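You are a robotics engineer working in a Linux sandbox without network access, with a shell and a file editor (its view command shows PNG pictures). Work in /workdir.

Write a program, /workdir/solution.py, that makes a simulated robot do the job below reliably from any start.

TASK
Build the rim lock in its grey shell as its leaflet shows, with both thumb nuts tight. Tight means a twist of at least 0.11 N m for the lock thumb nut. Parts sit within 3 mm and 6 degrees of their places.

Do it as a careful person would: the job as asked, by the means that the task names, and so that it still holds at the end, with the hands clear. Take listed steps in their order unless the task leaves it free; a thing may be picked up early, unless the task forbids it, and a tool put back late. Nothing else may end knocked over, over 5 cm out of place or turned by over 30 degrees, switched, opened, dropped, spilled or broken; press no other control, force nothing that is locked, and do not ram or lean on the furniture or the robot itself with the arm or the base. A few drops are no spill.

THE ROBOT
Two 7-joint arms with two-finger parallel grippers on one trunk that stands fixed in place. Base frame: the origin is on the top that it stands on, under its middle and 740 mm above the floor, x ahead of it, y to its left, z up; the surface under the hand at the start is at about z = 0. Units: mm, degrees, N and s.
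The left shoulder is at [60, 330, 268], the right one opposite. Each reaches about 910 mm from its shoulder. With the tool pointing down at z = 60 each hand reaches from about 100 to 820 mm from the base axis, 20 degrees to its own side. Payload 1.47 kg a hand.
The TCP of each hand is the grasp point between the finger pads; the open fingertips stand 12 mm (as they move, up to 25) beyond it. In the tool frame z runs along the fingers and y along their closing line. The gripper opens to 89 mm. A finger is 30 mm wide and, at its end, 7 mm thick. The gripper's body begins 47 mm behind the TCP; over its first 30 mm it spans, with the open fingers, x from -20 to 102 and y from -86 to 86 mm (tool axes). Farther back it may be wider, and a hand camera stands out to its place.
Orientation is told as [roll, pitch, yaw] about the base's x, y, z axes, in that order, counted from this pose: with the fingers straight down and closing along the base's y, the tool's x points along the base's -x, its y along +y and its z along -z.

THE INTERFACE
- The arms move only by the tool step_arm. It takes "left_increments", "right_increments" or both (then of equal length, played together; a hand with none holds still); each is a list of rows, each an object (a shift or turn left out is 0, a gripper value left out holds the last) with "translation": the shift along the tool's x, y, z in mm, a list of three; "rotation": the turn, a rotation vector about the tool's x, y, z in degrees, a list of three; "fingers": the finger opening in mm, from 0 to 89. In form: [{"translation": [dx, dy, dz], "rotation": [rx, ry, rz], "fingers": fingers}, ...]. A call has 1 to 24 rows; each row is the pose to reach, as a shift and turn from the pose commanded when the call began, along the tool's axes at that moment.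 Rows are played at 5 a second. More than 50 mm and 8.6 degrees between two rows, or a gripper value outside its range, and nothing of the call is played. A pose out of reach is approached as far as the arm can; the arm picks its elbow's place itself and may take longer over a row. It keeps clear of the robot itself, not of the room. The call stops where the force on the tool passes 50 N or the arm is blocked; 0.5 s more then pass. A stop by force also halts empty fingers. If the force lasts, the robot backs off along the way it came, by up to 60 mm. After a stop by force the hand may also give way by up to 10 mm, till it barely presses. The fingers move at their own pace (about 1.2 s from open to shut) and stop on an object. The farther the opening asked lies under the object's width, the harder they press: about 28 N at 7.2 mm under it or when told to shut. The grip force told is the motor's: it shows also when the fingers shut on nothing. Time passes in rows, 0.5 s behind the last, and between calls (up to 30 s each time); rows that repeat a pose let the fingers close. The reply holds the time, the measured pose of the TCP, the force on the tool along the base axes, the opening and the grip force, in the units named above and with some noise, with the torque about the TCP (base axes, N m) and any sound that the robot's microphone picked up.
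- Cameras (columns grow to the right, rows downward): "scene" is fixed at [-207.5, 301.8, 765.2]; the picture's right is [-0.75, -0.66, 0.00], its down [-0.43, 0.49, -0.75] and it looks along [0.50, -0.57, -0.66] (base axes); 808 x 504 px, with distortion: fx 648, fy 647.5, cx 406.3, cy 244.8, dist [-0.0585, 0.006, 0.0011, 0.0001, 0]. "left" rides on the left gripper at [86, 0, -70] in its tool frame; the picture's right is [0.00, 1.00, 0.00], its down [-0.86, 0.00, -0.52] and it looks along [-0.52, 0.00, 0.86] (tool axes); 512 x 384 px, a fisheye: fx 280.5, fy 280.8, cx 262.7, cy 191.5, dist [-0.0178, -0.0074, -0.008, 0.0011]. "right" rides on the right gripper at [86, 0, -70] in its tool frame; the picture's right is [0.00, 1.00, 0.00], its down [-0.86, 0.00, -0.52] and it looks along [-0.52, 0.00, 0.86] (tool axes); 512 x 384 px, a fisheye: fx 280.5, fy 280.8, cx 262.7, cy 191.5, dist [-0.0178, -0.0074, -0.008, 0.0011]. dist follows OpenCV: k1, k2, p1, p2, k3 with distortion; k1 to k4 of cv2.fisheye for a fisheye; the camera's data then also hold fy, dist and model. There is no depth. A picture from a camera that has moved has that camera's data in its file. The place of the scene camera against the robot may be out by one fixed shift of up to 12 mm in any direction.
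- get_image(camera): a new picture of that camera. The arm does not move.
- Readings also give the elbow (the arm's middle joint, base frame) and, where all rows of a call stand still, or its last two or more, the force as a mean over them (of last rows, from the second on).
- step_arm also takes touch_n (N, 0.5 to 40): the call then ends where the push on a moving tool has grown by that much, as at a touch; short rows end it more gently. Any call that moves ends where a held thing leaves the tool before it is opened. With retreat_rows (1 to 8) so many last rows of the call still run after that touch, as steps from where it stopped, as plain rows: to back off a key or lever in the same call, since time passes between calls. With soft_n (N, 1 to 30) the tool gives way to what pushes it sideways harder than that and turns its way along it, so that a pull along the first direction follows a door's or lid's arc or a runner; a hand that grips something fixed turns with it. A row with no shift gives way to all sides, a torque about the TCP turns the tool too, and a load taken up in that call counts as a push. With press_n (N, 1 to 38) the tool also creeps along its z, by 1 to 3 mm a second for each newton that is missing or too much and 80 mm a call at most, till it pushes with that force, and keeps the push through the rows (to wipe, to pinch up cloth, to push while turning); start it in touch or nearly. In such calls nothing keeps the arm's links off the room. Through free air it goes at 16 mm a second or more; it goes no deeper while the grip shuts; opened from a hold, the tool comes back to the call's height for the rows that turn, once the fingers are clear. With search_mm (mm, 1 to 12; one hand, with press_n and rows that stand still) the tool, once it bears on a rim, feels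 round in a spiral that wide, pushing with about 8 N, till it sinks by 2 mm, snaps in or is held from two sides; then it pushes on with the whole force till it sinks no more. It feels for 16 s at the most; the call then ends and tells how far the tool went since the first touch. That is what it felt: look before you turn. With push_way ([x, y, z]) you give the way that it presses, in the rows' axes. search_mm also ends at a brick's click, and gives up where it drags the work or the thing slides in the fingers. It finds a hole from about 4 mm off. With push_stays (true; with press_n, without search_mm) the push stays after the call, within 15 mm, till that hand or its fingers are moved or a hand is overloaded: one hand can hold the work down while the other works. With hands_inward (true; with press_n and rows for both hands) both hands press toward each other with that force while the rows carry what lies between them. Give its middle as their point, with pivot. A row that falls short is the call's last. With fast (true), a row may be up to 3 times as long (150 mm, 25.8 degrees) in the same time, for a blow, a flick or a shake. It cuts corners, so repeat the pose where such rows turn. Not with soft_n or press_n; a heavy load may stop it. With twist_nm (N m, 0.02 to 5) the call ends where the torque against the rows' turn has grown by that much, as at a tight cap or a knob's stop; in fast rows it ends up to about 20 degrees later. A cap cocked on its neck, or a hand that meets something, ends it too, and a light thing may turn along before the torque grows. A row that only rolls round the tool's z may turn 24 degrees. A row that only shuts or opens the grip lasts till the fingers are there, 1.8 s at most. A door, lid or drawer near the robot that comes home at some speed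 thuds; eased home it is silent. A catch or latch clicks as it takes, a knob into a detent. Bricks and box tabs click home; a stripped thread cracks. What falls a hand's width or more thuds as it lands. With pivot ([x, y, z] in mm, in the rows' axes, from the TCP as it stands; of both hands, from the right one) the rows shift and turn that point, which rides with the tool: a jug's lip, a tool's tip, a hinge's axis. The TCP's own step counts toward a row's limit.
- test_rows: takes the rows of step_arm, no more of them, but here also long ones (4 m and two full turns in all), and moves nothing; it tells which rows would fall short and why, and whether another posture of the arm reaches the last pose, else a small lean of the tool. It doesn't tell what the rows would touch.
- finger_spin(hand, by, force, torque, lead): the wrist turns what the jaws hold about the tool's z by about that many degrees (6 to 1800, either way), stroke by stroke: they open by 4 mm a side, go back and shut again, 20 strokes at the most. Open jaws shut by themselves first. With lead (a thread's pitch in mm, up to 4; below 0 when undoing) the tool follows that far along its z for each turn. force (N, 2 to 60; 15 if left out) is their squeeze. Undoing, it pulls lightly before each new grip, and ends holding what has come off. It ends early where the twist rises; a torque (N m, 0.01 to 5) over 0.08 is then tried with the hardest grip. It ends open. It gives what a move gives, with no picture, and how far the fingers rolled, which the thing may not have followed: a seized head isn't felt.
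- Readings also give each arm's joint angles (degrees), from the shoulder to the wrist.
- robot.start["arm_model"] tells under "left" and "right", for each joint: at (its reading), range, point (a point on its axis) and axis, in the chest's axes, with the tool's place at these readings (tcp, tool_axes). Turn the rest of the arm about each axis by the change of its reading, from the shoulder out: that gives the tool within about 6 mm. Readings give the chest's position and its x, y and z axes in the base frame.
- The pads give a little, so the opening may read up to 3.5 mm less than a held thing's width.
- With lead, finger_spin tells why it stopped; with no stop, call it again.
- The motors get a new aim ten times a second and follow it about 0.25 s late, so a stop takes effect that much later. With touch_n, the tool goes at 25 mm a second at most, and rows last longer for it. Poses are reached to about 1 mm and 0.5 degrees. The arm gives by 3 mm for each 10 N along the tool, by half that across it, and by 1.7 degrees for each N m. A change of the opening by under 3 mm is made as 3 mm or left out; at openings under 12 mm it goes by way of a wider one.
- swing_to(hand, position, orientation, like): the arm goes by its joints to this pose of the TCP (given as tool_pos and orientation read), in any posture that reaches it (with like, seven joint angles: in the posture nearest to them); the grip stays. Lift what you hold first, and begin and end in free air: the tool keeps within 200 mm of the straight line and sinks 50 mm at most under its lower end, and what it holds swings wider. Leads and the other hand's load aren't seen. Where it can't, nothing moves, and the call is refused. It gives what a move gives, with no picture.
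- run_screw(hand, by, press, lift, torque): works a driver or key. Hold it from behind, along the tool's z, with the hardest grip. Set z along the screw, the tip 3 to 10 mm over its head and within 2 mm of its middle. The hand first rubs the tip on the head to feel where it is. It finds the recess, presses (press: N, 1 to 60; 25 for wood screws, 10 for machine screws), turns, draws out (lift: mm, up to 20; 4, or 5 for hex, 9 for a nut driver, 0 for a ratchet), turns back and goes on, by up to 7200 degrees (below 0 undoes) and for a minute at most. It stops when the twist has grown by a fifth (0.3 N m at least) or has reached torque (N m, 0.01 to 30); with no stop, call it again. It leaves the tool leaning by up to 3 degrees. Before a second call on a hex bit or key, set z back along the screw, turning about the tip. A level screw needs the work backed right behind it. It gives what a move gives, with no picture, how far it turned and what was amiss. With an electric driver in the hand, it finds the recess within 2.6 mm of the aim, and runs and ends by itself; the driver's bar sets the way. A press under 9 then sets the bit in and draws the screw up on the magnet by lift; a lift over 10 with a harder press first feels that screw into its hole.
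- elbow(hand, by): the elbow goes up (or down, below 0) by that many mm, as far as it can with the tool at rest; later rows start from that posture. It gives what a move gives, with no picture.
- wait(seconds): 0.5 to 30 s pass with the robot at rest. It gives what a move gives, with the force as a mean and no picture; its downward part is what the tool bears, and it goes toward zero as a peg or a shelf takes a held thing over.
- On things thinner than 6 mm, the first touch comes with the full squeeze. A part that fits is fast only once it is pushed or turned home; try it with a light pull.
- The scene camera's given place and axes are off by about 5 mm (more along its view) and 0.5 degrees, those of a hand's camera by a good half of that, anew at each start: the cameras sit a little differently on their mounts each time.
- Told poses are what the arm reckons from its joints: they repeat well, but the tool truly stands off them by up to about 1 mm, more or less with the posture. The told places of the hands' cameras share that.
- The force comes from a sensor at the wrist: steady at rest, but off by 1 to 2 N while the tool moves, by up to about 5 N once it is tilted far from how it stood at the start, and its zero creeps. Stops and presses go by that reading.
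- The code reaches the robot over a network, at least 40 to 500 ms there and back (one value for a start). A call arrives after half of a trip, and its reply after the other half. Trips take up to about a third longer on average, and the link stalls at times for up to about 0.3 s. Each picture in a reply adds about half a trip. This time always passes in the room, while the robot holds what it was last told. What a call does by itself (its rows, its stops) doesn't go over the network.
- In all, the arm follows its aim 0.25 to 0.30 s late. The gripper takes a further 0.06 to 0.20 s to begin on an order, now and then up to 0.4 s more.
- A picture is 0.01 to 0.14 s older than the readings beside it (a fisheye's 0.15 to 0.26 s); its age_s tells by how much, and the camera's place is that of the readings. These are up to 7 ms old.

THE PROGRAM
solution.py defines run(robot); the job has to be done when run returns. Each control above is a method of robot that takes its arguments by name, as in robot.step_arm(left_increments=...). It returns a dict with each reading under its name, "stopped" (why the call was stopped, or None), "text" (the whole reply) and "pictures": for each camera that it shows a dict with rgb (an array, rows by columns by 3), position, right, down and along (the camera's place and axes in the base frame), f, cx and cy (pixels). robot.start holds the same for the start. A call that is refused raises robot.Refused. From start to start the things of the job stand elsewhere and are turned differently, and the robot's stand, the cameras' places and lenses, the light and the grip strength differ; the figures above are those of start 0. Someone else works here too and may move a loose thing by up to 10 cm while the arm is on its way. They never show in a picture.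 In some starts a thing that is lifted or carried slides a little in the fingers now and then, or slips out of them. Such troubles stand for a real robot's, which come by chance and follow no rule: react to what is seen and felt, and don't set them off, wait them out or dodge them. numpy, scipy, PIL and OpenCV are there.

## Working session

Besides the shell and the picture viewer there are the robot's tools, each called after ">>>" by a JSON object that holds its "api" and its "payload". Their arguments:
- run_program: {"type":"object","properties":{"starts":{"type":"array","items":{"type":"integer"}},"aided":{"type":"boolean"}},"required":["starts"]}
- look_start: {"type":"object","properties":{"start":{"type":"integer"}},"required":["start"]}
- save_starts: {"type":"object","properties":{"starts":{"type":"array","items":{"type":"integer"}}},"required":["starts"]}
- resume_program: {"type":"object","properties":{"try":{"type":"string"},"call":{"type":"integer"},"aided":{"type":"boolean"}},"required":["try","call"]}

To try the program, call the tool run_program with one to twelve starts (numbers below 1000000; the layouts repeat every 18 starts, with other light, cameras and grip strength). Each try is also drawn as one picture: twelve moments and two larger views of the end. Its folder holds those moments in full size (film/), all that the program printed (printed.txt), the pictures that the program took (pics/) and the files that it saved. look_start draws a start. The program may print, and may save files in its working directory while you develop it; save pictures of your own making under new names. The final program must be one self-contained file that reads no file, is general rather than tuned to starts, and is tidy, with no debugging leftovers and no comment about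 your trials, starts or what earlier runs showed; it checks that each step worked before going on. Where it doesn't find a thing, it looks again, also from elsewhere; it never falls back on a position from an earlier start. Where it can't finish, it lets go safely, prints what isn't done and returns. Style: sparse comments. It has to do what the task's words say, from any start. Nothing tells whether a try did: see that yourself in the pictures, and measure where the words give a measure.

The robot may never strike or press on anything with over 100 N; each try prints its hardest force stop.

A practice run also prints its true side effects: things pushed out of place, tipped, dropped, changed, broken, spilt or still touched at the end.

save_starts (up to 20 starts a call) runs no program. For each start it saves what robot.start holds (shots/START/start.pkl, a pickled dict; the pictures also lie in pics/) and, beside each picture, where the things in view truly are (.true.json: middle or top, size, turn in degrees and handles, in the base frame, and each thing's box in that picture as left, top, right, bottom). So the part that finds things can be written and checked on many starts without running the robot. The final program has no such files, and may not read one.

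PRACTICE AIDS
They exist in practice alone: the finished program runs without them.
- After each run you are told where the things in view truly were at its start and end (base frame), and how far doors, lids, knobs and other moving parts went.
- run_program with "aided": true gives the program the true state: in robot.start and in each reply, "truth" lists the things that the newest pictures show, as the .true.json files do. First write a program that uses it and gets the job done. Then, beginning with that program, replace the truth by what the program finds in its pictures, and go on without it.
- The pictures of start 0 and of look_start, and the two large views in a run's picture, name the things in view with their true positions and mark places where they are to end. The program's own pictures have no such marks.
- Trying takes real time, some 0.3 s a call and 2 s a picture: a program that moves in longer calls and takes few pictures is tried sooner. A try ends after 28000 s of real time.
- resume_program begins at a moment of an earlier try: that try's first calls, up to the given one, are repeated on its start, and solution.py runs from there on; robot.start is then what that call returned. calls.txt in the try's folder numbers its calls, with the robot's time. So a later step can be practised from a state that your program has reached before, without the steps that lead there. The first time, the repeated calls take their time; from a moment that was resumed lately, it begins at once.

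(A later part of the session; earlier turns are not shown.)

View /workdir/runs/033_start64/film.png

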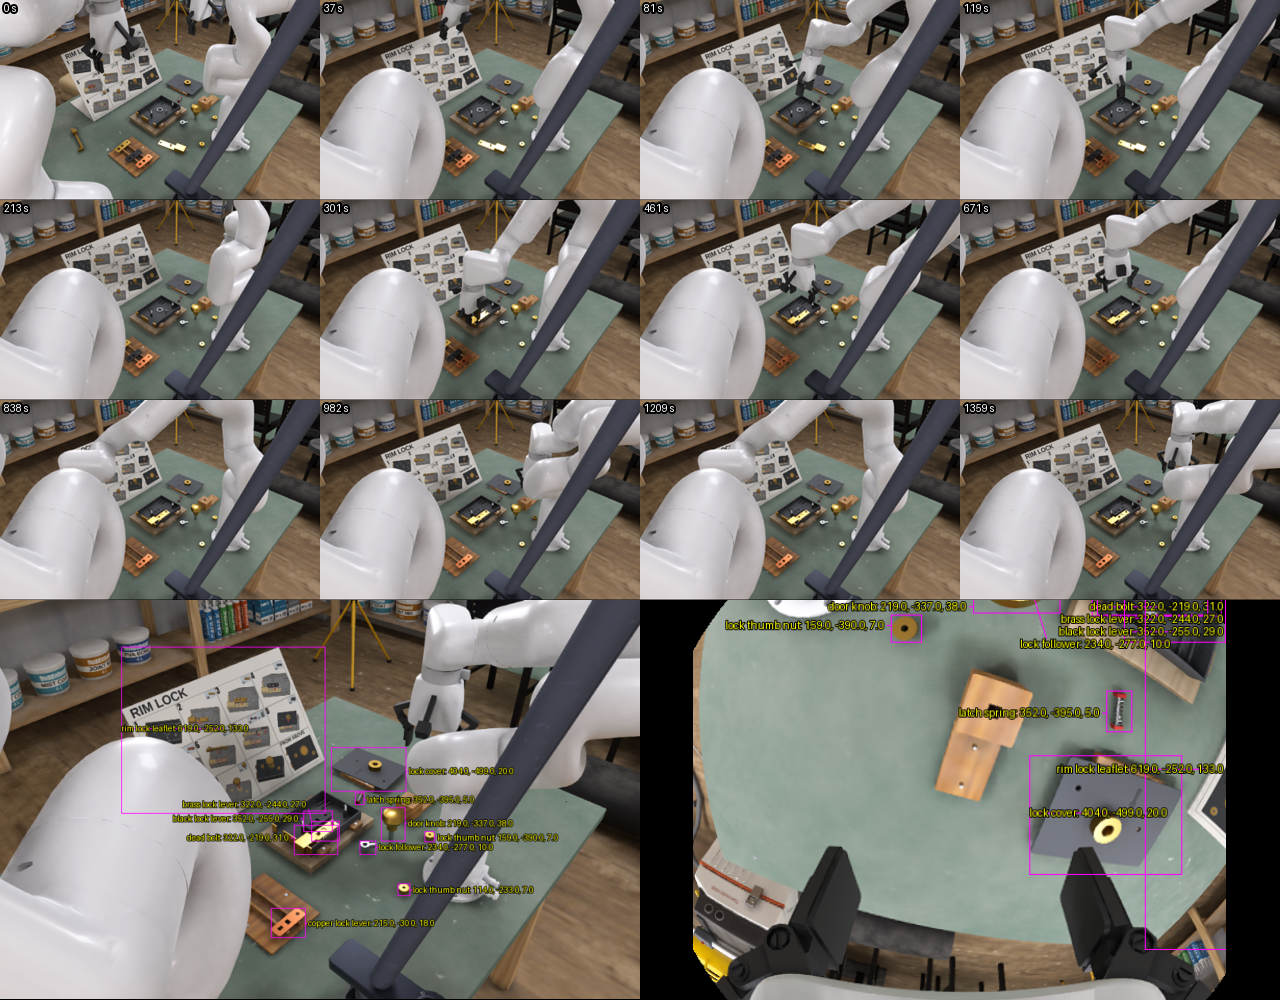

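```bash
cd /workdir; cat src/g_find.py
```

```text
# ---------------------------------------------------------------- finding the parts

BENCH = (-60, -860), (800, 300)
SURE, LIKELY = 1.25, 1.0


class Finder(Bench):
    """Looks the bench over and finds the things on it."""

    enough, votes = SURE, None

    def polar(self, arm, azimuth, radius, z, lean):
        return frame(arm.base + heading(azimuth) * radius + UP * z, tool(azimuth + 180, lean))

    def withdraw(self, arm):
        """Takes the hand straight up and away from the trunk."""
        arm.line(raised(arm.aim, max(0, 370 - arm.aim[2, 3])), step=45, rest=0)
        if arm is self.arm and bearing(arm.aim[:3, 3] - arm.base) > 50 and arm.aim[2, 3] > 300:
            arm.line(moved(arm.aim, (arm.base + heading(40) * 380 - arm.aim[:3, 3]) * (1, 1, 0)), step=45, rest=0)

    def make_room(self):
        self.withdraw(self.idle)
        self.withdraw(self.arm)
        T = self.polar(self.idle, 45, 330, 420, 0)
        self.idle.swing(T, self.idle.posture(T))

    def survey(self, offset=0):
        """New views of the whole bench from high above."""
        places = [(a, 250, 320, 12) for a in (-75, -30, 15, 60)] + [(a, 470, 320, 22) for a in (65, 35, 5, -25, -55)]
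        views = []
        self.withdraw(self.arm)
        for azimuth, *rest in places:
            T = self.polar(self.arm, azimuth + offset, *rest)
            if self.arm.aim[2, 3] < 300:
                views += self.views_from([T])
            elif self.hop(T, self.arm.posture(T)):
                views.append(self.arm.look())
        if len(views) < 5:
            raise Trouble("the bench can't be looked over")
        self.views, self.tint = views, table_tint(views)

    def sweep(self):
        """New views of the whole bench from as low as is safe."""
        views = []
        for k, (radius, step) in enumerate(((170, 45), (330, 27), (490, 19), (640, 15))):
            for azimuth in np.arange(-100, 85, step)[::(-1) ** k]:
                point = self.arm.base + heading(azimuth) * radius
                if np.all((point[:2] > BENCH[0]) & (point[:2] < BENCH[1])):
                    views += self.view_of(point, 230, 25, 0)
        return views

    def find_shell(self):
        shape = self.shell.shape
        found = Chart(self.views, self.tint, *BENCH, 20, 4, self.posts).matches(shape, [flat(0, 0, 22, a) for a in range(0, 360, 6)], 1)
        if not found or found[0][0] < 0.55:
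            return False
        poses = [fit(shape, found[0][1] @ flat(0, 0, 0, a), self.views, (9, 9, 0, 0, 0, 5), reaches=(7, 5, 3, 2)) for a in (0, 180)]
        self.shell.pose = max(poses, key=lambda T: self.merit(shape, T, self.views, (), ()))
        return True

    def paper_chart(self, known):
        chart = Chart(self.views, self.tint, (-200, -900), (900, 640), 2, 4, known)
        chart.layers[PAPER] = ramp(cv2.blur(chart.layers[PAPER], (11, 11)), 0.03, 0.2) * ramp(chart.layers[BARE], 0.8, 0.4)
        return chart

    def find_leaflets(self):
        """The nearest leaflet is fitted with its slope; any other big sheet counts as a block of its height."""
        shape, known = leaflet_shape(), self.posts + [self.shell.cloud]
        self.tall = []
        for score, T in self.paper_chart(known).matches(shape, [flat(0, 0, 0, a) for a in range(0, 360, 3)], 1):
            if score > 0.5:
                self.tall.append(apply(fit(shape, T, self.views, (8, 8, 0, 0, 0, 3), reaches=(9, 7, 5, 3, 2)), leaflet_skin()))
        chart = self.paper_chart(known + self.tall)
        rest = chart.points[::3, ::3][ndimage.binary_opening(chart.layers[PAPER] > 0.6, np.ones((13, 13)))[::3, ::3]]
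        self.blocks = np.vstack([rest + UP * z for z in range(10, 275, 22)])

    def measure_shell(self):
        """Views the shell from all round and feels its floor, which also tells how the camera sits on the hand."""
        arm, shell = self.arm, self.shell
        centre, points, views = shell.pose[:3, 3] + UP * 10, self.obstacles(), []
        out = bearing(centre - arm.base) + 180
        for spin, pitch, roll in ((-100, 0, 0), (-100, 25, 0), (-55, -10, 0), (0, -15, 0), (0, 15, 0), (0, 5, 20), (0, 5, -20),
                                  (50, 10, 0), (100, -15, 0), (100, 25, 0), (100, 0, 0)):
            T = viewing(centre, tool(out + spin, pitch, roll), 185, 25)
            if arm.posture(T) is not None and self.is_free(T, points, 15, 85):
                views += self.views_from([T])
        shell.pose = calibrate(shell.shape, shell.pose, views, 3)
        T = min((shell.pose @ frame((50, 0, reach_of_tips(0)), tool(a)) for a in range(0, 360, 90)), key=lambda T: gap(arm.aim, T)[1] +
                500 * (not self.can_work_at(T)))
        arm.grip(0, 1)
        self.travel(raised(T, 60))
        if arm.feel(raised(T, 7), 4) or arm.feel(raised(T, -6)):
            miss = arm.pose[2, 3] - T[2, 3]
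            note("floor", miss, arm.mount)  # DEBUG
            if abs(miss) < 3:
                shell.pose = calibrate(shell.shape, raised(shell.pose, miss), views, 0, (3, 2, 1.5, 1.5))
        self.move(raised(T, 60), fingers=89)
        self.table = shell.pose[2, 3] - 22
        note("calibrated", len(views), arm.mount, shell.pose[:3, 3], yaw_of(shell.pose), agreement(shell.shape, shell.pose, views))  # DEBUG

    def merit(self, shape, T, views, others, known):
        """How well colours and edges in the views bear out the shape at T: about 1.7 for a true fit."""
        scores, weights = np.array([likeness(shape, T, view, self.tint, known) for view in views]).T
        edges = agreement(shape, T, views, others)[0]
        return scores @ weights / (weights.sum() + 10) + edges + 1.5 * max(edges - 0.6, 0)

    def refine(self, part, T, views, reaches=(6, 4, 3, 2, 1.5, 1.5)):
        sigma = (4, 4, 0.3 + part.tilts, part.tilts, part.tilts, 8 * (part.period > 90))
        return fit(part.shape, T, views, sigma, self.things(part), reaches, axes=frame(T[:3, 3]))

    def read_spindle(self, knob, view):
        """Adds the view's votes on how the knob's square spindle is turned, and turns the knob's pose to the winner."""
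        spindle, head = spindle_shape(0.7), Shape().tube(0, 0, 11.7, 31, 45).tube(0, 0, 24, 51, 71)
        shifts = np.mgrid[-3:4, -3:4].reshape(2, -1)
        for k in range(len(self.votes)):
            _, P, uv, normals = view.edges(spindle, knob.pose @ flat(0, 0, 0, 2 * k), [(head, knob.pose)])
            if len(P):
                strength, weight = np.sqrt(view.slopes(uv, normals, 3)[1].clip(0, 30)), 1 + 5 * (apply(inv(knob.pose), P)[:, 2] < 0.1)
                marks = weight @ np.take_along_axis(strength, np.round(normals @ shifts + 6).astype(int), 1)
                self.votes[k] += marks.max() / (weight.sum() + 10)
        k = (ndimage.gaussian_filter1d(self.votes, 1.5, mode="wrap").argmax() + 22) % 45 - 22
        knob.pose, self.votes = knob.pose @ flat(0, 0, 0, 2 * k), np.roll(self.votes, -k)
        note("    spindle", 2 * k, truth_error(self, knob))  # DEBUG

    def search(self, part, views, low, high, cell, known, count=5):
        """The likeliest places of the part in this area, as (merit, pose), best first."""
        found, others = [], self.things(part)
        for rest in part.rests:
            chart = Chart(views, self.tint, low, high, rest[2, 3] + part.face, cell * (1 + (part.length > 140)), known)
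            step = min(30, int(700 / part.length))
            for _, T in chart.matches(part.shape, [flat(0, 0, self.table, a) @ rest for a in range(0, part.period, step)], count):
                if count > 5 and any(merit > 1.3 for merit, _ in found):
                    break
                point = T[:3, 3] + UP * part.face
                near = [view for view in views if view.shows(view.pixels(point))]
                near = sorted(near, key=lambda view: np.linalg.norm(view.eye - point))[:4]
                if near:
                    poses = [self.refine(part, frame(T[:3, 3], turn(UP * a) @ T[:3, :3]), near) for a in part.doubts]
                    merit, T = max(((self.merit(part.shape, P, near, others, known), P) for P in poses), key=lambda pair: pair[0])
                    found.append((merit - self.oddness(part, T) * (np.linalg.norm(point - self.shell.middle) < 200), T))
        return sorted(found, key=lambda pair: -pair[0])

    def clouds(self, *but):
        return self.posts + self.tall + [part.cloud for part in self.located(*but)]

    def spot_parts(self):
        """Rough places for all parts, the plainest first."""
        for part in sorted(self.parts, key=lambda part: -part.length * (1 + 2 * part.is_knob)):
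            if not part.seated:
                found = self.search(part, self.views, *BENCH, 2, self.clouds(part), 16)
                if found and found[0][0] > 0.9:
                    part.pose = found[0][1]
        note("spotted", [part.name for part in self.parts if part.pose is None], "missing")  # DEBUG

    def inspect(self, point, low=False, spins=(70, -70), views=()):
        """Adds close views of a point from several sides."""
        side, views = np.sign(wrist_turn(self.arm.base, self.arm.aim) + 1e-6), list(views)
        for spin in spins:
            avoid = [view for view in views if view.news is None]
            views += low and self.view_of(point - UP * 15, 195, 42, side * spin, avoid) or self.view_of(point, 170, 25, side * spin, avoid)
        return views

    def portraits(self):
        """Views of the shell, from the same places each time, with what has changed since it was last in order."""
        if not self.stands:
            views = []
            for spin in (130, 45, -45, -130):
                views += self.view_of(self.shell.middle, 215, 25, spin, views)
            self.stands = [view.hand for view in views]
        views = list(self.views_from(self.stands[::1 if wrist_turn(self.arm.base, self.arm.aim) > 0 else -1]))
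        for view, old in itertools.product(views, self.record):
            if gap(view.hand, old.hand)[0] < 4:
                view.compare(old)
        return views

    def recognise(self, part, views, point):
        """Looks for the part in close views of a point."""
        known = self.clouds(part, *(other for other in self.parts if not other.seated and other.pose is not None and
                                    np.linalg.norm(other.middle - point) < 25))
        found = self.search(part, views, point[:2] - 130, point[:2] + 130, 1.5, known)
        note("  recognise", [(m, *T[:3, 3]) for m, T in found[:2]])  # DEBUG
        others = self.things(part)
        found = [(merit + 0.12 + novelty(apply(T, part.skin), views, others), T) for merit, T in found if merit > LIKELY]
        if part.fallen or not found or found[0][0] < 1.4:
            if len(views) < 3:
                views[:] = self.inspect(point, spins=(130, 0, -130), views=views)
            found.append(self.hunt(part, views, point))
            note("  hunt", int(100 * found[-1][0]), apply(found[-1][1], part.centre), yaw_of(found[-1][1]), tilt_of(found[-1][1]), true_list(part))  # DEBUG
        found = [(merit - np.linalg.norm(apply(T, part.centre) - point) / 1000, T) for merit, T in found
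                 if merit > (self.enough if part.fallen or tilt_of(T) < 10 else SURE)]
        part.pose = max(found, key=lambda pair: pair[0])[1] if found else None
        if found and part.is_lever:
            self.tell_side(part, views)
        return bool(found)

    def tell_side(self, lever, views):
        """Only its gates show which way up a lever lies."""
        others, about = self.things(lever), lever.pose @ frame(lever.centre)
        poses = [about @ twist([0, 0, 0, a, 0, 0]) @ frame(-lever.centre) for a in (0, 180)]
        fitted = [fit(lever.shape, T, views, (2, 2, 1, 0.5, 0.5, 3), others, (3, 2, 1.5, 1.5)) for T in poses]
        marks = [agreement(lever.shape, T, views, others)[0] for T in fitted]
        lever.pose = poses[np.argmax(marks + 0.004 * np.sign([T[2, 2] for T in poses]))]
        note("  side", tilt_of(lever.pose), 100 * abs(marks[0] - marks[1]))  # DEBUG

    def oddness(self, part, T):
        """How unlikely a pose is for being sunk into the shell or what is in it, or for resting on nothing."""
        skin = apply(raised(T, 0.3), part.fine_skin)
        fixed = [other.thing for other in self.located(part) if other.seated or other is self.shell]
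        sunk = np.min([skin[:, 2] + 1 - self.table] + [shape.depth(apply(inv(P), skin)) for shape, P in fixed], 0)
        odd = 8 * np.mean(sunk < -0.9) + max(sunk.min() - 40, 0) / 20
        if np.all(np.abs(apply(inv(self.shell.pose), skin)[:, :2]) < (100, 75)):
            feet = skin[sunk < max(sunk.min(), 0) + 1.3, :2] - apply(T, part.weight)[:2]
            overhang = -(feet @ np.array([heading(a)[:2] for a in AROUND]).T).max(0).min()
            odd += max(sunk.min() - 2, 0) / 4 + 0.3 * ramp(overhang, 1, 8)
        return odd

    def hunt(self, part, views, point):
        """The part's likeliest pose near a point, however it lies, as (merit, pose)."""
        near = [other for other in self.located(part) if np.linalg.norm(other.middle - point) < 280]
        others, about = [other.thing for other in near], frame(part.weight)

        def rated(T):
            for reaches in ((6, 4, 3), (3, 2, 1.5, 1.5)):
                T = part.tidied(fit(part.shape, T, views, (3, 3, 3, 8, 8, 8 * (part.period > 90)), others, reaches, T @ about))
            grey_on_grey = part.name == "follower" and np.linalg.norm(apply(T, part.centre) - self.shell.middle) < 85
            likely = 0.07 * np.sign(T[2, 2] + 0.2) + 0.35 * grey_on_grey - self.oddness(part, T)
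            return self.merit(part.shape, T, views, others, ()) + novelty(apply(T, part.skin), views, others) + likely, T

        seeds = Volume(part, views, self.tint, point, self.table, near).poses(part) + [T for T in [part.pose] if T is not None]
        found = sorted(map(rated, seeds), key=lambda pair: pair[0])[-2:]
        found += [rated(T @ about @ frame(R=turn(180 * axis)) @ inv(about)) for _, T in found for axis in np.eye(3)]
        return max(found, key=lambda pair: pair[0])

    def stains(self, part, views):
        """The places where most of the part's colour is not accounted for."""
        chart = Chart(views, self.tint, *BENCH, 8, 3, self.clouds(part))
        layer = chart.layers[next(colour for colour in part.shape.paints if colour is not None)] * (1 - chart.layers[BARE])
        mass = cv2.GaussianBlur(layer, (0, 0), 2) - cv2.GaussianBlur(layer, (0, 0), 12)
        peaks = (mass == ndimage.maximum_filter(mass, 31)) & (mass > 0.15)
        return chart.points[peaks][np.argsort(-mass[peaks])]

    def guesses(self, part):
        """Places where the part may be, with ever more effort."""
        if part.pose is not None:
            yield part.middle
        if part.fallen:
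            yield apply(self.shell.pose, (0, 0, 10))
        self.survey(10)
        self.spot_parts()
        if part.pose is not None:
            yield part.middle
        views = self.sweep()
        found = self.search(part, views, *BENCH, 2, self.posts + self.tall + [self.shell.cloud], 24)
        for points in ([apply(T, part.centre) for merit, T in found if merit > 0.45], self.stains(part, views)):
            yield from [point for point in points if np.linalg.norm(point - self.arm.base) < 690][:4]

    def find(self, part):
        """Fixes the part's pose from close by. Returns the views that show it."""
        last = part.pose
        for point in self.guesses(part):
            views = self.portraits() if part.fallen and np.linalg.norm(point - self.shell.middle) < 170 else []
            for again in (False, True):
                views = self.inspect(point, part.is_knob, views=[view for view in views if view.news is not None])
                if not views or not self.recognise(part, views, point):
                    break
                if again or np.linalg.norm((part.middle - point)[:2]) < 40:
                    self.votes = np.zeros(45)
                    for view in views if part.is_knob and tilt_of(part.pose) < 20 else ():
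                        self.read_spindle(part, view)
                    return views
                point = part.middle
        part.pose = last
        raise Missing(f"the {part.name} is not to be found")

    def clutter(self, views, low, high, *but):
        """A chart's points at table height and which of them hold something unknown."""
        chart = Chart(self.views + views, self.tint, low, high, 1, 3, self.posts + [part.cloud for part in self.located(*but)])
        taken = ndimage.binary_opening(chart.seen & (chart.layers[BARE] < 0.4), np.ones((3, 3)))
        return chart, taken
```

```bash
cd /workdir; awk '$2>380 && $2<640' runs/033_start64/calls.txt | grep get_image | awk '{printf "%s:%s ", $1,$2}'; echo; cat runs/033_start64/pics/226_right.json; echo; cat src/c_view.py | sed -n 1,200p
```

```text
226:395.8 229:400.8 232:405.7 235:410.7 238:415.6 241:422.5 244:428.2 253:443.5 260:454.9 267:466.2 270:471.0 273:475.9 276:480.8 279:485.0 282:491.8 293:547.3 296:552.2 299:557.1 302:562.1 305:566.1 308:573.0 319:625.9 322:630.8 325:635.8 
{"position": [378.8, -73.7, 171.5], "right": [-0.6511, -0.759, -0.0021], "down": [-0.6501, 0.5562, 0.5178], "along": [-0.3919, 0.3385, -0.8555], "f": 280.5, "cx": 262.7, "cy": 191.5, "fy": 280.8, "dist": [-0.0178, -0.0074, -0.008, 0.0011], "model": "fisheye", "age_s": 0.2}
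# ---------------------------------------------------------------- pictures

def reach_of_tips(width):
    """How far the fingertips stand beyond the TCP at this opening."""
    return np.sqrt(55.0 ** 2 - (width / 2 - 9.0) ** 2) - 30.0


@functools.cache
def hand_shape(width):
    """The hand at this opening: fingers, their ribs and their linkages; then body, wrist, camera and bracket."""
    tip, shape = reach_of_tips(width), Shape()
    for inner, outer, x, z0, z1 in ((0, 7, 14.3, 43, 0), (6, 14.4, 12, 43, 7.8), (0, 20, 16, 78, 42), (18, 44, 16, 105, 54)):
        for side in (1, -1):
            y0, y1 = sorted((side * (width / 2 + inner), side * (width / 2 + outer)))
            shape.painted(PADS if z0 < 50 else None).solid(rect(-x, x, y0, y1), tip - z0, tip - z1)
    shape.solid(rect(-36, 36, -56, 56), -150, -51).solid(circle(0, 0, 54, 8), -300, -150)
    return shape.solid(rect(72, 110, -16, 16), -105, -62).solid(rect(30, 100, -12, 12), -145, -88)


CAMERA = frame((86, 0, -70), turn([0, -31.1, 0]) @ turn([0, 0, 90]))


class View:
    """A picture from a hand's camera. mount is the camera's error on its bracket, shared by all its pictures."""

    def __init__(self, picture, mount, hand, width):
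        self.rgb = picture["rgb"]
        self.image = cv2.GaussianBlur(self.rgb.astype(np.float32), (0, 0), 0.6)
        self.told = hand @ CAMERA
        self.focal = np.array([picture["f"], picture["fy"]])
        self.centre = np.array([picture["cx"], picture["cy"]])
        self.dist = np.array(picture["dist"], float)
        self.mount, self.hand, self.width = mount, hand, width
        self.slack = np.zeros(6)
        self.clear = self.clear_pixels()
        self.colours = self.news = None

    @property
    def pose(self):
        return self.told @ twist(self.mount + self.slack)

    @property
    def eye(self):
        return self.pose[:3, 3]

    def pixels(self, P, pose=None):
        q = apply(inv(self.pose if pose is None else pose), P)
        k, r = self.dist, np.maximum(np.hypot(q[..., 0], q[..., 1]), 1e-9)
        a = np.minimum(np.arctan2(r, q[..., 2]), 1.3)
        a2 = a * a
        scale = a * (1 + a2 * (k[0] + a2 * (k[1] + a2 * (k[2] + a2 * k[3])))) / r
        return self.centre + self.focal * q[..., :2] * scale[..., None]

    def clear_pixels(self):
        """The pixels that show neither the lens's rim nor the hand itself."""
        h, w = self.rgb.shape[:2]
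        v, u = np.mgrid[:h, :w]
        hidden = (np.hypot(u - self.centre[0], v - self.centre[1]) > self.focal[0] * 0.95).astype(np.uint8)
        hidden[[0, -1]] = hidden[:, [0, -1]] = 1
        for block in hand_shape(round(self.width)).corners[:8] + [np.array([(x, y, -56) for x in (-30, 24) for y in (-60, 60)])]:
            cv2.fillConvexPoly(hidden, cv2.convexHull(self.pixels(apply(self.hand, block)).round().astype(np.int32)), 1)
        return 1 - cv2.dilate(hidden, np.ones((5, 5), np.uint8))

    def without(self, clouds):
        """The clear pixels that none of the clouds of points covers."""
        clear = self.clear.copy()
        for points in clouds:
            points = points[(points - self.eye) @ self.pose[:3, 2] > 10]
            if len(points) > 2:
                hull = cv2.convexHull(self.pixels(points).round().astype(np.int32))
                cv2.polylines(cv2.fillConvexPoly(clear, hull, 0), [hull], True, 0, 3)
        return clear

    def shows(self, uv, clear=None):
        h, w = self.clear.shape
        clear = self.clear if clear is None else clear
        return clear[uv[..., 1].round().astype(int).clip(0, h - 1), uv[..., 0].round().astype(int).clip(0, w - 1)] > 0

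    def sample(self, uv, image=None):
        grid = uv.reshape(len(uv), -1, 2).astype(np.float32)
        image = self.image if image is None else image
        out = cv2.remap(image, grid[..., 0], grid[..., 1], cv2.INTER_LINEAR, borderMode=cv2.BORDER_REPLICATE)
        return out.reshape(uv.shape[:-1] + image.shape[2:])

    def compare(self, old):
        """Marks the pixels that differ from an older view from the same place."""
        uv = np.dstack(np.meshgrid(*map(np.arange, self.clear.shape[::-1])))
        P = apply(self.pose, np.dstack([np.tan((uv - self.centre) / self.focal), np.ones(self.clear.shape)]) * 200)
        now, then = np.log(self.image + 12), np.log(old.sample(uv + old.pixels(P) - self.pixels(P)) + 12)
        now -= np.median((now - then)[self.clear > 0], 0)
        change = np.maximum(now - cv2.dilate(then, np.ones((3, 3))), cv2.erode(then, np.ones((3, 3))) - now).max(2)
        self.news = cv2.dilate(cv2.medianBlur(((change - 0.03) / 0.1).clip(0, 1), 3), np.ones((3, 3))) * self.clear

    def visible(self, P, things):
        """Which world points are in the picture and behind none of the things, given as (shape, pose)."""
        seen = self.shows(self.pixels(P))
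        for shape, T in things:
            back = inv(T)
            seen[seen] = ~shape.hides(apply(back, P[seen]), apply(back, self.eye))
        return seen

    def edges(self, shape, T, others=()):
        """The shape's visible edge points: their indices, world places, pixels and normals in the picture."""
        P, tangents = shape.edges(apply(inv(T), self.eye))
        P, tangents = apply(T, P), tangents @ T[:3, :3].T
        index = np.flatnonzero(self.visible(P, [(shape, T), *others]))
        P = P[index]
        uv = self.pixels(P)
        along = self.pixels(P + tangents[index] * 0.2) - uv
        return index, P, uv, unit(along) @ np.array([[0.0, 1.0], [-1.0, 0.0]])

    def slopes(self, uv, normals, reach):
        """The strength of the picture's edges across the given normals, in half-pixel steps out to reach."""
        steps = np.arange(-reach - 1, reach + 1.01, 0.5)
        side = normals[:, ::-1] * (1, -1)
        grid = uv[:, None, None] + normals[:, None, None] * steps[:, None, None] + side[:, None, None] * np.array([[-1.3], [0], [1.3]])
        profile = self.sample(grid).mean(2)
        step = np.linalg.norm(profile[:, 2:] - profile[:, :-2], axis=2)
        return steps[1:-1], step / np.sqrt(profile[:, 1:-1].mean(2) / 100 + 0.15)

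    def nearest_edges(self, uv, normals, reach):
        """Offset (pixels) and strength of the likeliest edge near each point."""
        steps, s = self.slopes(uv, normals, reach)
        a, b, c = s[:, :-2], s[:, 1:-1], s[:, 2:]
        merit = np.where((b >= a) & (b >= c), np.sqrt(b), 0) * np.exp(-0.5 * (steps[1:-1] / (0.7 * reach)) ** 2)
        rows, k = np.arange(len(uv)), merit.argmax(1)
        a, b, c = a[rows, k], b[rows, k], c[rows, k]
        offset = steps[1:-1][k] + 0.25 * ((a - c) / np.minimum(a - 2 * b + c, -1e-6)).clip(-1, 1)
        return offset, np.where(merit[rows, k] > 0, b, 0)

    def pull(self, P, uv, normals):
        """How each point's pixel moves along its normal as the point moves in the world."""
        return np.stack([np.sum((self.pixels(P + 0.1 * e) - uv) * normals, 1) / 0.1 for e in np.eye(3)], 1)


# ---------------------------------------------------------------- fitting shapes to pictures

EDGE = 9.0


def motion_rows(P, pull, T):
    """Pixel motion for a small shift (mm) and turn (degrees) about the frame T, in its axes."""
    return np.hstack([pull @ T[:3, :3], np.radians(np.cross(P - T[:3, 3], pull) @ T[:3, :3])])


def robust_step(J, offsets, weights, state, sigma, scale):
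    """The step that best explains the offsets, where state + step is held towards 0 with spread sigma."""
    free = sigma > 0
    J, step = J[:, free], np.zeros(len(sigma))
    for k in range(6):
        r = offsets - J @ step[free]
        w = weights / (1 + (r / (scale * (2 if k < 2 else 1))) ** 2) ** 2
        H = (J.T * w) @ J + np.diag(sigma[free] ** -2.0)
        step[free] = np.linalg.solve(H, (J.T * w) @ offsets - state[free] * sigma[free] ** -2.0)
    return step


def edge_weight(strength):
    return strength ** 4 / (strength ** 4 + EDGE ** 4)


def fit_group(things, views, sigma, axes, others=(), reaches=(5, 3, 2, 1.5, 1.5)):
    """The common motion that lays the edges of the things on those in the views. sigma is its freedom in the axes given."""
    sigma, motion = np.array(sigma, float), np.eye(4)
    for reach in reaches:
        rows, offsets, weights = [], [], []
        group = [(shape, motion @ T) for shape, T in things]
        for view, (k, (shape, T)) in itertools.product(views, enumerate(group)):
            _, P, uv, normals = view.edges(shape, T, [*others, *group[:k], *group[k + 1:]])
            if len(P):
                offset, strength = view.nearest_edges(uv, normals, reach)
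                rows.append(motion_rows(P, view.pull(P, uv, normals), motion @ axes))
                offsets.append(offset)
                weights.append(edge_weight(strength))
        if not rows:
            break
        step = robust_step(np.vstack(rows), np.concatenate(offsets), np.concatenate(weights),
                           untwist(inv(axes) @ motion @ axes), sigma, reach / 2)
        motion = motion @ axes @ twist(step) @ inv(axes)
    return motion


def fit(shape, T, views, sigma, others=(), reaches=(5, 3, 2, 1.5, 1.5), axes=None):
    return fit_group([(shape, T)], views, sigma, T if axes is None else axes, others, reaches) @ T


def agreement(shape, T, views, others=()):
    """The share of the shape's visible edges that the pictures bear out, and how many edge points that rests on."""
    marks = [np.zeros(0)]
    for view in views:
        _, P, uv, normals = view.edges(shape, T, others)
        if len(P):
            offset, strength = view.nearest_edges(uv, normals, 2)
            marks.append(edge_weight(strength) * np.exp(-0.5 * (offset / 0.8) ** 2))
    marks = np.concatenate(marks)
    return marks.sum() / (len(marks) + 5), len(marks)


def calibrate(shape, T, views, height, reaches=(8, 6, 4, 3, 3, 2, 2, 1.5, 1.5)):
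    """Fits a level shape and the camera's mount together. height is the doubt about the shape's z."""
```

```bash
cd /workdir; cat src/d_colour.py src/f_volume.py; cat dev/h3.py; sed -n '60,200p' dev/lib.py
```

```text
# ---------------------------------------------------------------- finding things by colour

TABLE, BRASS, COPPER, RED, GREY, DARK, WOOD, PAPER, BARE, PADS = range(10)


def ramp(x, low, high):
    return np.clip((x - low) / (high - low), 0, 1)


def tones(view):
    """Red against green, blue against green and brightness, as logarithms."""
    r, g, b = np.moveaxis(np.log(cv2.GaussianBlur(view.image, (0, 0), 0.6) + 2), 2, 0)
    return r - g, b - g, g


def table_tint(views):
    """The commonest tint in the views."""
    bins, counts = np.linspace(-0.6, 0.4, 201), 0
    for view in views:
        red, blue, light = tones(view)
        use = (view.clear > 0) & (light > 3.7) & (light < 5.3)
        counts = counts + np.histogram2d(red[use], blue[use], (bins, bins))[0]
    return bins[list(np.unravel_index(ndimage.gaussian_filter(counts, 3).argmax(), counts.shape))] + 0.0025


def colours(view, tint):
    """For each pixel, how well it matches each of the colours, from 0 to 255. They are judged against the table."""
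    if view.colours is None:
        red, blue, light = tones(view)
        table = (view.clear > 0) & (np.hypot(red - tint[0], blue - tint[1]) < 0.05) & (light > 3.5)
        own = [np.median(x[table]) for x in (red, blue, light)] if table.sum() > 3000 else [*tint, 4.8]
        red, blue, light = red - own[0], blue - own[1], light - own[2]
        glare = ramp(view.image[..., :2].min(2), 225, 250)
        brass = ramp(-blue - red, 0.06, 0.24) * ramp(blue, -1.7, -1.35)
        bright_copper = ramp(view.image[..., 0], 215, 245) * ramp(red + blue, 0.05, 0.12) * ramp(red, 0.2, 0.3)
        view.colours = (255 * np.dstack([
            ramp(np.hypot(red, blue), 0.14, 0.06) * (1 - glare),
            np.maximum(brass, 0.8 * glare),
            np.maximum(ramp(red, 0.5, 0.66) * ramp(-blue, 0.2, 0.35), bright_copper),
            ramp(np.minimum(red, red + 1.5 * blue), 0.18, 0.45),
            ramp(np.minimum(red, blue), 0.015, 0.055) * ramp(red, 0.35, 0.22),
            ramp(-light, 0.6, 1.1),
            ramp(red, 0.12, 0.22) * ramp(-blue, 0.02, 0.1) * (1 - brass),
            ramp(red, 0.04, 0.08) * ramp(red, 0.3, 0.2) * ramp(blue, -0.06, 0.0) * ramp(light, 0.0, 0.2)])).astype(np.uint8)
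    return view.colours


class Chart:
    """The colours on a level plane, put together from the views that look most nearly straight down on each spot.

    BARE is high where any view shows the table. What the known clouds of points cover is left out.
    """

    def __init__(self, views, tint, low, high, z, cell, known=()):
        self.cell = cell
        x, y = np.meshgrid(np.arange(low[0], high[0], cell), np.arange(low[1], high[1], cell))
        self.points = np.dstack([x, y, np.full_like(x, z)]).astype(np.float32)
        total, weights, bare = np.zeros((*x.shape, 8), np.float32), np.zeros(x.shape, np.float32), np.zeros(x.shape, np.float32)
        for view in views:
            reach = 2 * (view.eye[2] - z)
            box = np.ix_(np.abs(y[:, 0] - view.eye[1]) < reach, np.abs(x[0] - view.eye[0]) < reach)
            points = self.points[box]
            if points.size:
                uv, ray = view.pixels(points), view.eye - points
                distance = np.linalg.norm(ray, axis=2)
                seen = view.shows(uv, view.without(known)) & (ray[..., 2] > 0.45 * distance)
                found = view.sample(uv, colours(view, tint)) / np.float32(255)
                weight = (seen * (ray[..., 2] / distance) ** 6 * (300 / distance) ** 4).astype(np.float32)
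                total[box] += found * weight[..., None]
                weights[box] += weight
                bare[box] = np.maximum(bare[box], cv2.blur(found[..., TABLE] * seen, (2, 2)))
        self.seen = weights > 0
        self.layers = [*np.moveaxis(total / np.maximum(weights, 1e-12)[..., None], 2, 0).copy(), bare]

    def matches(self, shape, poses, count=4):
        """The best places for the shape in any of these poses about the origin, as (score, pose), best first."""
        best, which = np.full(self.seen.shape, -1.0, np.float32), np.zeros(self.seen.shape, int)
        for k, T in enumerate(poses):
            score = sum(cv2.filter2D(self.layers[colour], -1, kernel, borderType=cv2.BORDER_CONSTANT)
                        for colour, kernel in stencil(shape, T, self.cell).items())
            which[score > best] = k
            best = np.maximum(best, score)
        rows, columns = np.nonzero((best == ndimage.maximum_filter(best, int(16 / self.cell) + 1)) & (best > 0.1))
        order = np.argsort(-best[rows, columns])[:count]
        return [(best[i, j], moved(poses[which[i, j]], self.points[i, j] * (1, 1, 0))) for i, j in zip(rows[order], columns[order])]


def paint(size, outlines):
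    """A map of colour + 1 from (pixels, colour) pairs, the later over the earlier; 0 is nothing and 10 any colour."""
    labels = np.zeros(size, np.uint8)
    for pixels, colour in outlines:
        cv2.fillConvexPoly(labels, cv2.convexHull((pixels * 16).round().astype(np.int32)), 10 if colour is None else colour + 1, shift=4)
    return labels


def rewards(labels, near, far):
    """Weights for each colour that reward a painted map's look and punish its main colour in the halo from near to far."""
    away = cv2.distanceTransform((labels == 0).astype(np.uint8), cv2.DIST_L2, 3)
    halo = (away > near) & (away < far)
    halo = halo / np.float32(max(halo.sum(), 1))
    areas = {colour: np.sum(labels == colour + 1) for colour in range(9) if np.any(labels == colour + 1)}
    total = sum(area ** 0.5 for area in areas.values())
    weights = {colour: (labels == colour + 1) / np.float32(area ** 0.5 * total) for colour, area in areas.items()}
    if areas:
        weights[max(areas, key=areas.get)] -= 0.8 * halo
    return weights, halo


def stencil(shape, T, cell, fine=3):
    """The rewards for the shape as seen from above, about the origin."""
    patches = sorted(((apply(T, P), colour) for P, colour in shape.patches), key=lambda patch: patch[0][:, 2].max())
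    half = int(max(np.abs(P[:, :2]).max() for P, _ in patches) / cell + 9 / cell) + 1
    size = 2 * half + 1
    labels = paint((size * fine, size * fine), [((P[:, :2] / cell + half + 0.5) * fine - 0.5, colour) for P, colour in patches])
    weights, halo = rewards(labels, 2.5 * fine / cell, 8 * fine / cell)
    body = (labels > 0) & (labels != BARE + 1)
    weights[BARE] = weights.get(BARE, 0.35 * halo) - body * 0.7 / body.sum()
    return {colour: cv2.resize(weight.astype(np.float32), (size, size), interpolation=cv2.INTER_AREA) * fine ** 2
            for colour, weight in weights.items()}


def likeness(shape, T, view, tint, known=()):
    """How well the view's colours fit the shape at T, and on how many pixels that rests."""
    eye = apply(inv(T), view.eye)
    patches = sorted(shape.patches, key=lambda patch: np.sign(eye[2]) * patch[0][:, 2].max())
    labels = paint(view.clear.shape, [(view.pixels(apply(T, P)), colour) for P, colour in patches])
    x, y, w, h = cv2.boundingRect(labels)
    box = np.s_[max(y - 16, 0):y + h + 16, max(x - 16, 0):x + w + 16]
    labels, clear = labels[box], view.without(known)[box]
    scale = view.focal[0] / np.linalg.norm(eye)
    found = colours(view, tint)[box] * clear[..., None]
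    score = sum(np.sum(found[..., colour] * weight) for colour, weight in rewards(labels, 1 + 1.5 * scale, 2 + 5 * scale)[0].items())
    body = (labels > 0) & (labels < 10)
    return score / 255, body.sum() * (np.sum(clear[body]) / max(body.sum(), 1)) ** 4


# ---------------------------------------------------------------- finding a part that has tumbled

def voxel_marks(view, tint, points, things, wanted):
    """For each point, whether the view shows it, how near it is to an edge that no known thing explains, and its colours."""
    uv, size = view.pixels(points), view.clear.shape
    nearest, drawn = np.full(size, 1e4, np.float32), np.zeros(size, np.uint8)
    for part in things:
        skin = apply(part.pose, part.skin)
        u, v = view.pixels(skin).round().astype(int).clip(0, (size[1] - 1, size[0] - 1)).T
        np.minimum.at(nearest, (v, u), np.linalg.norm(skin - view.eye, axis=1))
        for centre, normal in zip(*view.edges(*part.thing, [other.thing for other in things if other is not part])[2:]):
            cv2.line(drawn, *[tuple((centre + normal[::-1] * (side, -side)).round().astype(int)) for side in (3, -3)], 1, 3)
    seen = view.shows(uv) & (np.linalg.norm(points - view.eye, axis=-1) < view.sample(uv, cv2.erode(nearest, np.ones((5, 5)))) + 4)
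    edges = (cv2.Canny((np.sqrt(view.image) * 16).astype(np.uint8), 25, 50, L2gradient=True) > 0) & (drawn == 0) & (view.clear > 0)
    layers = [np.exp(-cv2.distanceTransform((~edges).astype(np.uint8), cv2.DIST_L2, 3) / 3)]
    for colour in wanted:
        same = [(view.pixels(apply(part.pose, P)), 0) for part in things for P, painted in part.shape.patches
                if painted == colour or (painted, colour) == (GREY, DARK)]
        explained = cv2.dilate(paint(size, same), np.ones((3, 3)))
        layers.append(colours(view, tint)[..., colour] / np.float32(255) * (1 - np.float32(0.6) * explained))
    layers.append(np.zeros(size) if view.news is None else view.news)
    return seen, np.stack([view.sample(uv, layer.astype(np.float32)) for layer in layers]) * seen


def novelty(skin, views, others):
    """Above 0 where a thing with this skin would explain what is new in the views, below 0 where nothing is new."""
    hits = area = new = 0.0
    for view in views:
        if view.news is not None:
            u, v = view.pixels(skin[view.visible(skin, others)]).round().astype(int).T
            body = np.zeros_like(view.clear)
            body[v, u] = 1
            body = cv2.morphologyEx(body, cv2.MORPH_CLOSE, np.ones((7, 7)))
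            hits, area = hits + np.sum(view.news * body), area + body.sum()
            new += np.sum(view.news * cv2.dilate(body, np.ones((31, 31))))
    return (2 * hits - 0.4 * (area + new)) / (area + new + 200)


class Volume:
    """What the views tell about the space round a point: a layer for edges, one for each colour and one for what is new."""

    def __init__(self, part, views, tint, point, table, things):
        self.cell, half = 2 + (part.length > 140), 75 + part.length / 2
        self.origin, self.wanted = np.r_[point[:2] - half, table - 4], sorted(set(part.shape.paints) - {None})
        self.size = (np.array([2 * half, 2 * half, 132]) / self.cell).astype(int)
        points = (np.indices(self.size).reshape(3, -1).T * self.cell + self.origin).astype(np.float32)
        layers = shown = compared = np.float32(0)
        for view in views:
            seen, found = voxel_marks(view, tint, points.reshape(self.size[0], -1, 3), things, self.wanted)
            layers, shown, compared = layers + found, shown + seen, compared + seen * (view.news is not None)
        layers[:-1] /= shown + 0.7
        layers[-1] = (layers[-1] / (compared + 0.3)) ** 1.5
        layers[:-1] *= np.where(compared > 1, 0.4 + 0.6 * layers[-1] ** 0.5, 1)
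        layers = (layers ** 2).reshape(len(layers), -1).astype(np.float32)
        layers[:, points[:, 2] < table - 1] = -0.5
        for thing in things:
            within = np.flatnonzero(np.all((points > thing.cloud.min(0)) & (points < thing.cloud.max(0)), 1))
            layers[:, within] -= 0.6 * (thing.shape.depth(apply(inv(thing.pose), points[within])) < -1.2)
        self.layers = layers.reshape(-1, *self.size)
        self.layers[:, [0, -1]] = self.layers[:, :, [0, -1]] = self.layers[..., [0, -1]] = -0.5
        self.points = points

    def index(self, P):
        return np.moveaxis(((P - self.origin) / self.cell + 0.5).astype(np.int32).clip(0, self.size - 1), -1, 0)

    def score(self, probes, R, t):
        return sum(layer[*self.index(np.einsum("nij,mj->nmi", R, P, optimize=True) + t[:, None])].mean(1) * weight
                   for layer, (P, weight) in zip(self.layers, probes))

    def poses(self, part, count=16):
        """The poses that fit best, by hill climbing from many random ones."""
        rng, shape = np.random.default_rng(0), part.shape
        probes = [(shape.points, 1), *((shape.skin(3.0, colour), 0.6 / len(self.wanted)) for colour in self.wanted), (part.skin, 0.5)]
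        probes = [(rng.permutation(P)[:80] - part.centre, weight) for P, weight in probes]
        odds = self.layers.sum(0).clip(0).ravel().astype(float) ** 3
        R = Rotation.random(100000, rng).as_matrix()
        spins = turn(rng.uniform(0, 360, (50000, 1)) * UP)
        R[::2] = spins @ turn(rng.normal(0, 8, (50000, 3)) + rng.choice([0, 0, 180], (50000, 1)) * (1, 0, 0))
        t = self.points[rng.choice(len(odds), len(R), p=odds / odds.sum())] - np.einsum("nij,nj->ni", R, rng.choice(probes[0][0], len(R)))
        score = np.concatenate([self.score(probes, R[k:k + 5000], t[k:k + 5000]) for k in range(0, len(R), 5000)])
        for keep, step in ((4000, 5), (2000, 4), (1000, 3), (600, 2), (400, 1)):
            order = np.argsort(-score)
            leaders = np.unique(np.c_[R[order, :, 2] * 3, t[order] / 12].round(), axis=0, return_index=True)[1]
            order = order[np.argsort(-score[order] - 0.1 * np.isin(np.arange(len(order)), leaders))[:keep]]
            R, t, score = R[order], t[order], score[order]
            for _ in range(25):
                move = rng.normal(0, step, (keep, 6)) * (rng.random((keep, 6)) < 0.5)
                R1 = R @ turn(move[:, 3:] * (4, *[min(4, 130 / part.length)] * 2))
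                t1 = t + np.einsum("nij,nj->ni", R, move[:, :3])
                score1 = self.score(probes, R1, t1)
                better = score1 > score
                R[better], t[better], score[better] = R1[better], t1[better], score1[better]
        found, tree = [], spatial.cKDTree(part.skin)
        for k in np.argsort(-score):
            T = frame(t[k], R[k]) @ frame(-part.centre)
            distances = (tree.query(apply(inv(T) @ other, shape.vertices))[0].max() for other in found)
            if len(found) < count and all(distance > 3 + part.length / 27 for distance in distances):
                found.append(T)
        return found

import sys; sys.path.insert(0,'/workdir/dev')
from lib import *
import lib; from h1 import TN
exec(open('/workdir/dev/hooks.py').read().split('def save_state')[1].join(['def save_state','']))
def scene(key):
    """key: RUN:state[:first view] -> worker, part, views, truth"""
    run,k,*first=key.split(':'); f=f'/tmp/scene_{key}.pkl'; st=pickle.load(open(f'/workdir/runs/{run}/state_{k}.pkl','rb'))
    if not os.path.exists(f): n=int(first[0]) if first else st['nlog']; pickle.dump(raw_log(run)[n:n+6],open(f,'wb'))
    L=pickle.load(open(f,'rb')); w=restore(st,FakeRobot(0)); part=w.named[st['name']]; set_arm(w,L[-1]); w.clears_body=lambda *a:True
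    vs=[View(l['pic'],w.arm.mount,frame(l['p'],l['R']),l['w']) for l in L]
    for v,o in itertools.product(vs,w.record):
        if gap(v.hand,o.hand)[0]<4: v.compare(o)
    tr=min((t for l in L for t in true_of(l,TN[part.name])),key=lambda t:np.linalg.norm(t['centre']-part.middle))
    return w,part,vs,tr
def true_pose(w,part,vs,tr):
    c=[frame(tr['centre'],turn([0,0,tr['yaw']])@turn(heading(a)*tr['tilt']))@frame(-part.centre) for a in range(0,360,45)]; o=w.things(part)
    c=[fit(part.shape,T,vs,(1,1,1,4,4,2),o,(3,2,1.5),T@frame(part.centre)) for T in c]
    return max(c,key=lambda T:agreement(part.shape,T,vs,o)[0])
import os
if __name__=='__main__':
  IM=[]
  for key in sys.argv[1:]:
    w,part,vs,tr=scene(key); T=true_pose(w,part,vs,tr); pt=part.middle; near=[o for o in w.located(part) if np.linalg.norm(o.middle-pt)<280]; others=[o.thing for o in near]
    V=Volume(part,vs,w.tint,pt,w.table,near); P=V.poses(part)
    probes=[part.shape.points]+[part.shape.skin(3.,c) for c in V.wanted]+[part.skin]
    for name,X in [('true',T)]+list(enumerate(P[:3])):
        print(key,name,apply(inv(w.shell.pose),apply(X,part.centre)).round(),round(tilt_of(X)),np.array([l[*V.index(apply(X,p))].mean() for l,p in zip(V.layers,probes)]),'merit %.2f nov %.2f'%(w.merit(part.shape,X,vs,others,()),novelty(apply(X,part.skin),vs,others)))
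    for v in vs:
        c=v.pixels(apply(T,part.centre)).astype(int).clip(70,None); box=np.s_[c[1]-70:c[1]+70,c[0]-70:c[0]+70]
        im=(255*(v.rgb/255.)**0.6); 
        if v.news is not None: im[...,2]=np.maximum(im[...,2],v.news*255)
        IM.append(cv2.resize(im[box].astype(np.uint8),(280,280),interpolation=cv2.INTER_CUBIC))
  save('a',tile(IM,6))
    print({k:round(float(prm[k]),2) for k in free})
    return prm
SHORT={'dead bolt':'dead bolt','brass lock lever':'brass lever','black lock lever':'black lever','copper lock lever':'copper lever','latch bolt':'latch','lock follower':'follower','latch spring':'spring','lock cover':'cover','door knob':'knob','lock thumb nut':'nut','rim lock leaflet':'leaflet'}
def high(n): return load(f'01[01]_start{n}/'[:-1]+'/..' if 0 else (f'010_start{n}' if n<9 else f'011_start{n}'))
def truths(L):
    th={}
    for l in L:
        tr=l['truth'] or []
        for t in (tr['things'] if isinstance(tr,dict) else tr):
            if t['name'] in SHORT and not any(u['name']==t['name'] and np.linalg.norm(np.subtract(u['centre'],t['centre']))<5 for u in th.values()): th[len(th)]=t
    return [(SHORT[t['name']],t) for t in th.values()]
def note(*a): print(*a)
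class FakeRobot:
    class Refused(Exception): pass
    def __init__(s,n): s.start=pickle.load(open(f'/workdir/shots/{n%18}/start.pkl','rb'))
import re
def recal(run):
    L,m=load(run)
    line=[l for l in open(f'/workdir/runs/{run}/notes.txt') if l.startswith('calibrated')][0]
    nums=[float(x) for x in re.findall(r'-?\d+\.?\d*',line)]; n=int(nums[0]); S0=flat(*nums[7:11])
    vs=[l['view'] for l in L[9:9+n]]
    S=calibrate(shell_shape(),S0,vs,0)
    return L,m,S
def true_of(l,name):
    tr=l['truth'] or []
    return [t for t in (tr['things'] if isinstance(tr,dict) else tr) if t['name']==name]
def revive(run,spot=True):
    """a Worker in the state after the first survey of this run"""
    global note
    L,m,S=recal(run); n=int(run.split('start')[1]); w=Worker(FakeRobot(n)); w.arm.mount=m['right']
    w.views=[l['view'] for l in L[:9]]; w.tint=table_tint(w.views); w.shell.pose=S; w.table=S[2,3]-22
    w.find_leaflets()
    if spot: w.spot_parts()
    return L,w
def set_arm(w,l):
    R=l['R']; a=Rotation.from_matrix(R@DOWN).as_euler('xyz',degrees=True)
    w.link.readings=dict(w.link.readings,**{'right_tool_pos':l['p'],'right_orientation':a,'right_gripper_width':l['w'],'right_joint angles':l['q']}); w.arm.aim=w.arm.pose
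def plan_map(pts,marks=(),s=0.5):
    im=np.full((int(1600*s),int(1100*s),3),255,np.uint8); f=lambda p:(int((p[0]+200)*s),int((700-p[1])*s))
    for p in pts[np.argsort(pts[:,2])]: cv2.circle(im,f(p),1,(int(min(p[2],255)),100,255-int(min(max(p[2],0),255))),-1)
    for p in marks: cv2.drawMarker(im,f(p),(0,160,0),0,10,2)
    return im
def true_list(p): return ''
def truth_error(b,p): return ''
def truth_in_hand(b,p): return ''
def _fmt(x):
    if isinstance(x,(float,np.floating)): return f'{x:.2f}'
    if isinstance(x,(tuple,list,np.ndarray)): return '('+' '.join(_fmt(y) for y in x)+')'
    return str(x)
def note(*a): print(' '.join(_fmt(x) for x in a))
```

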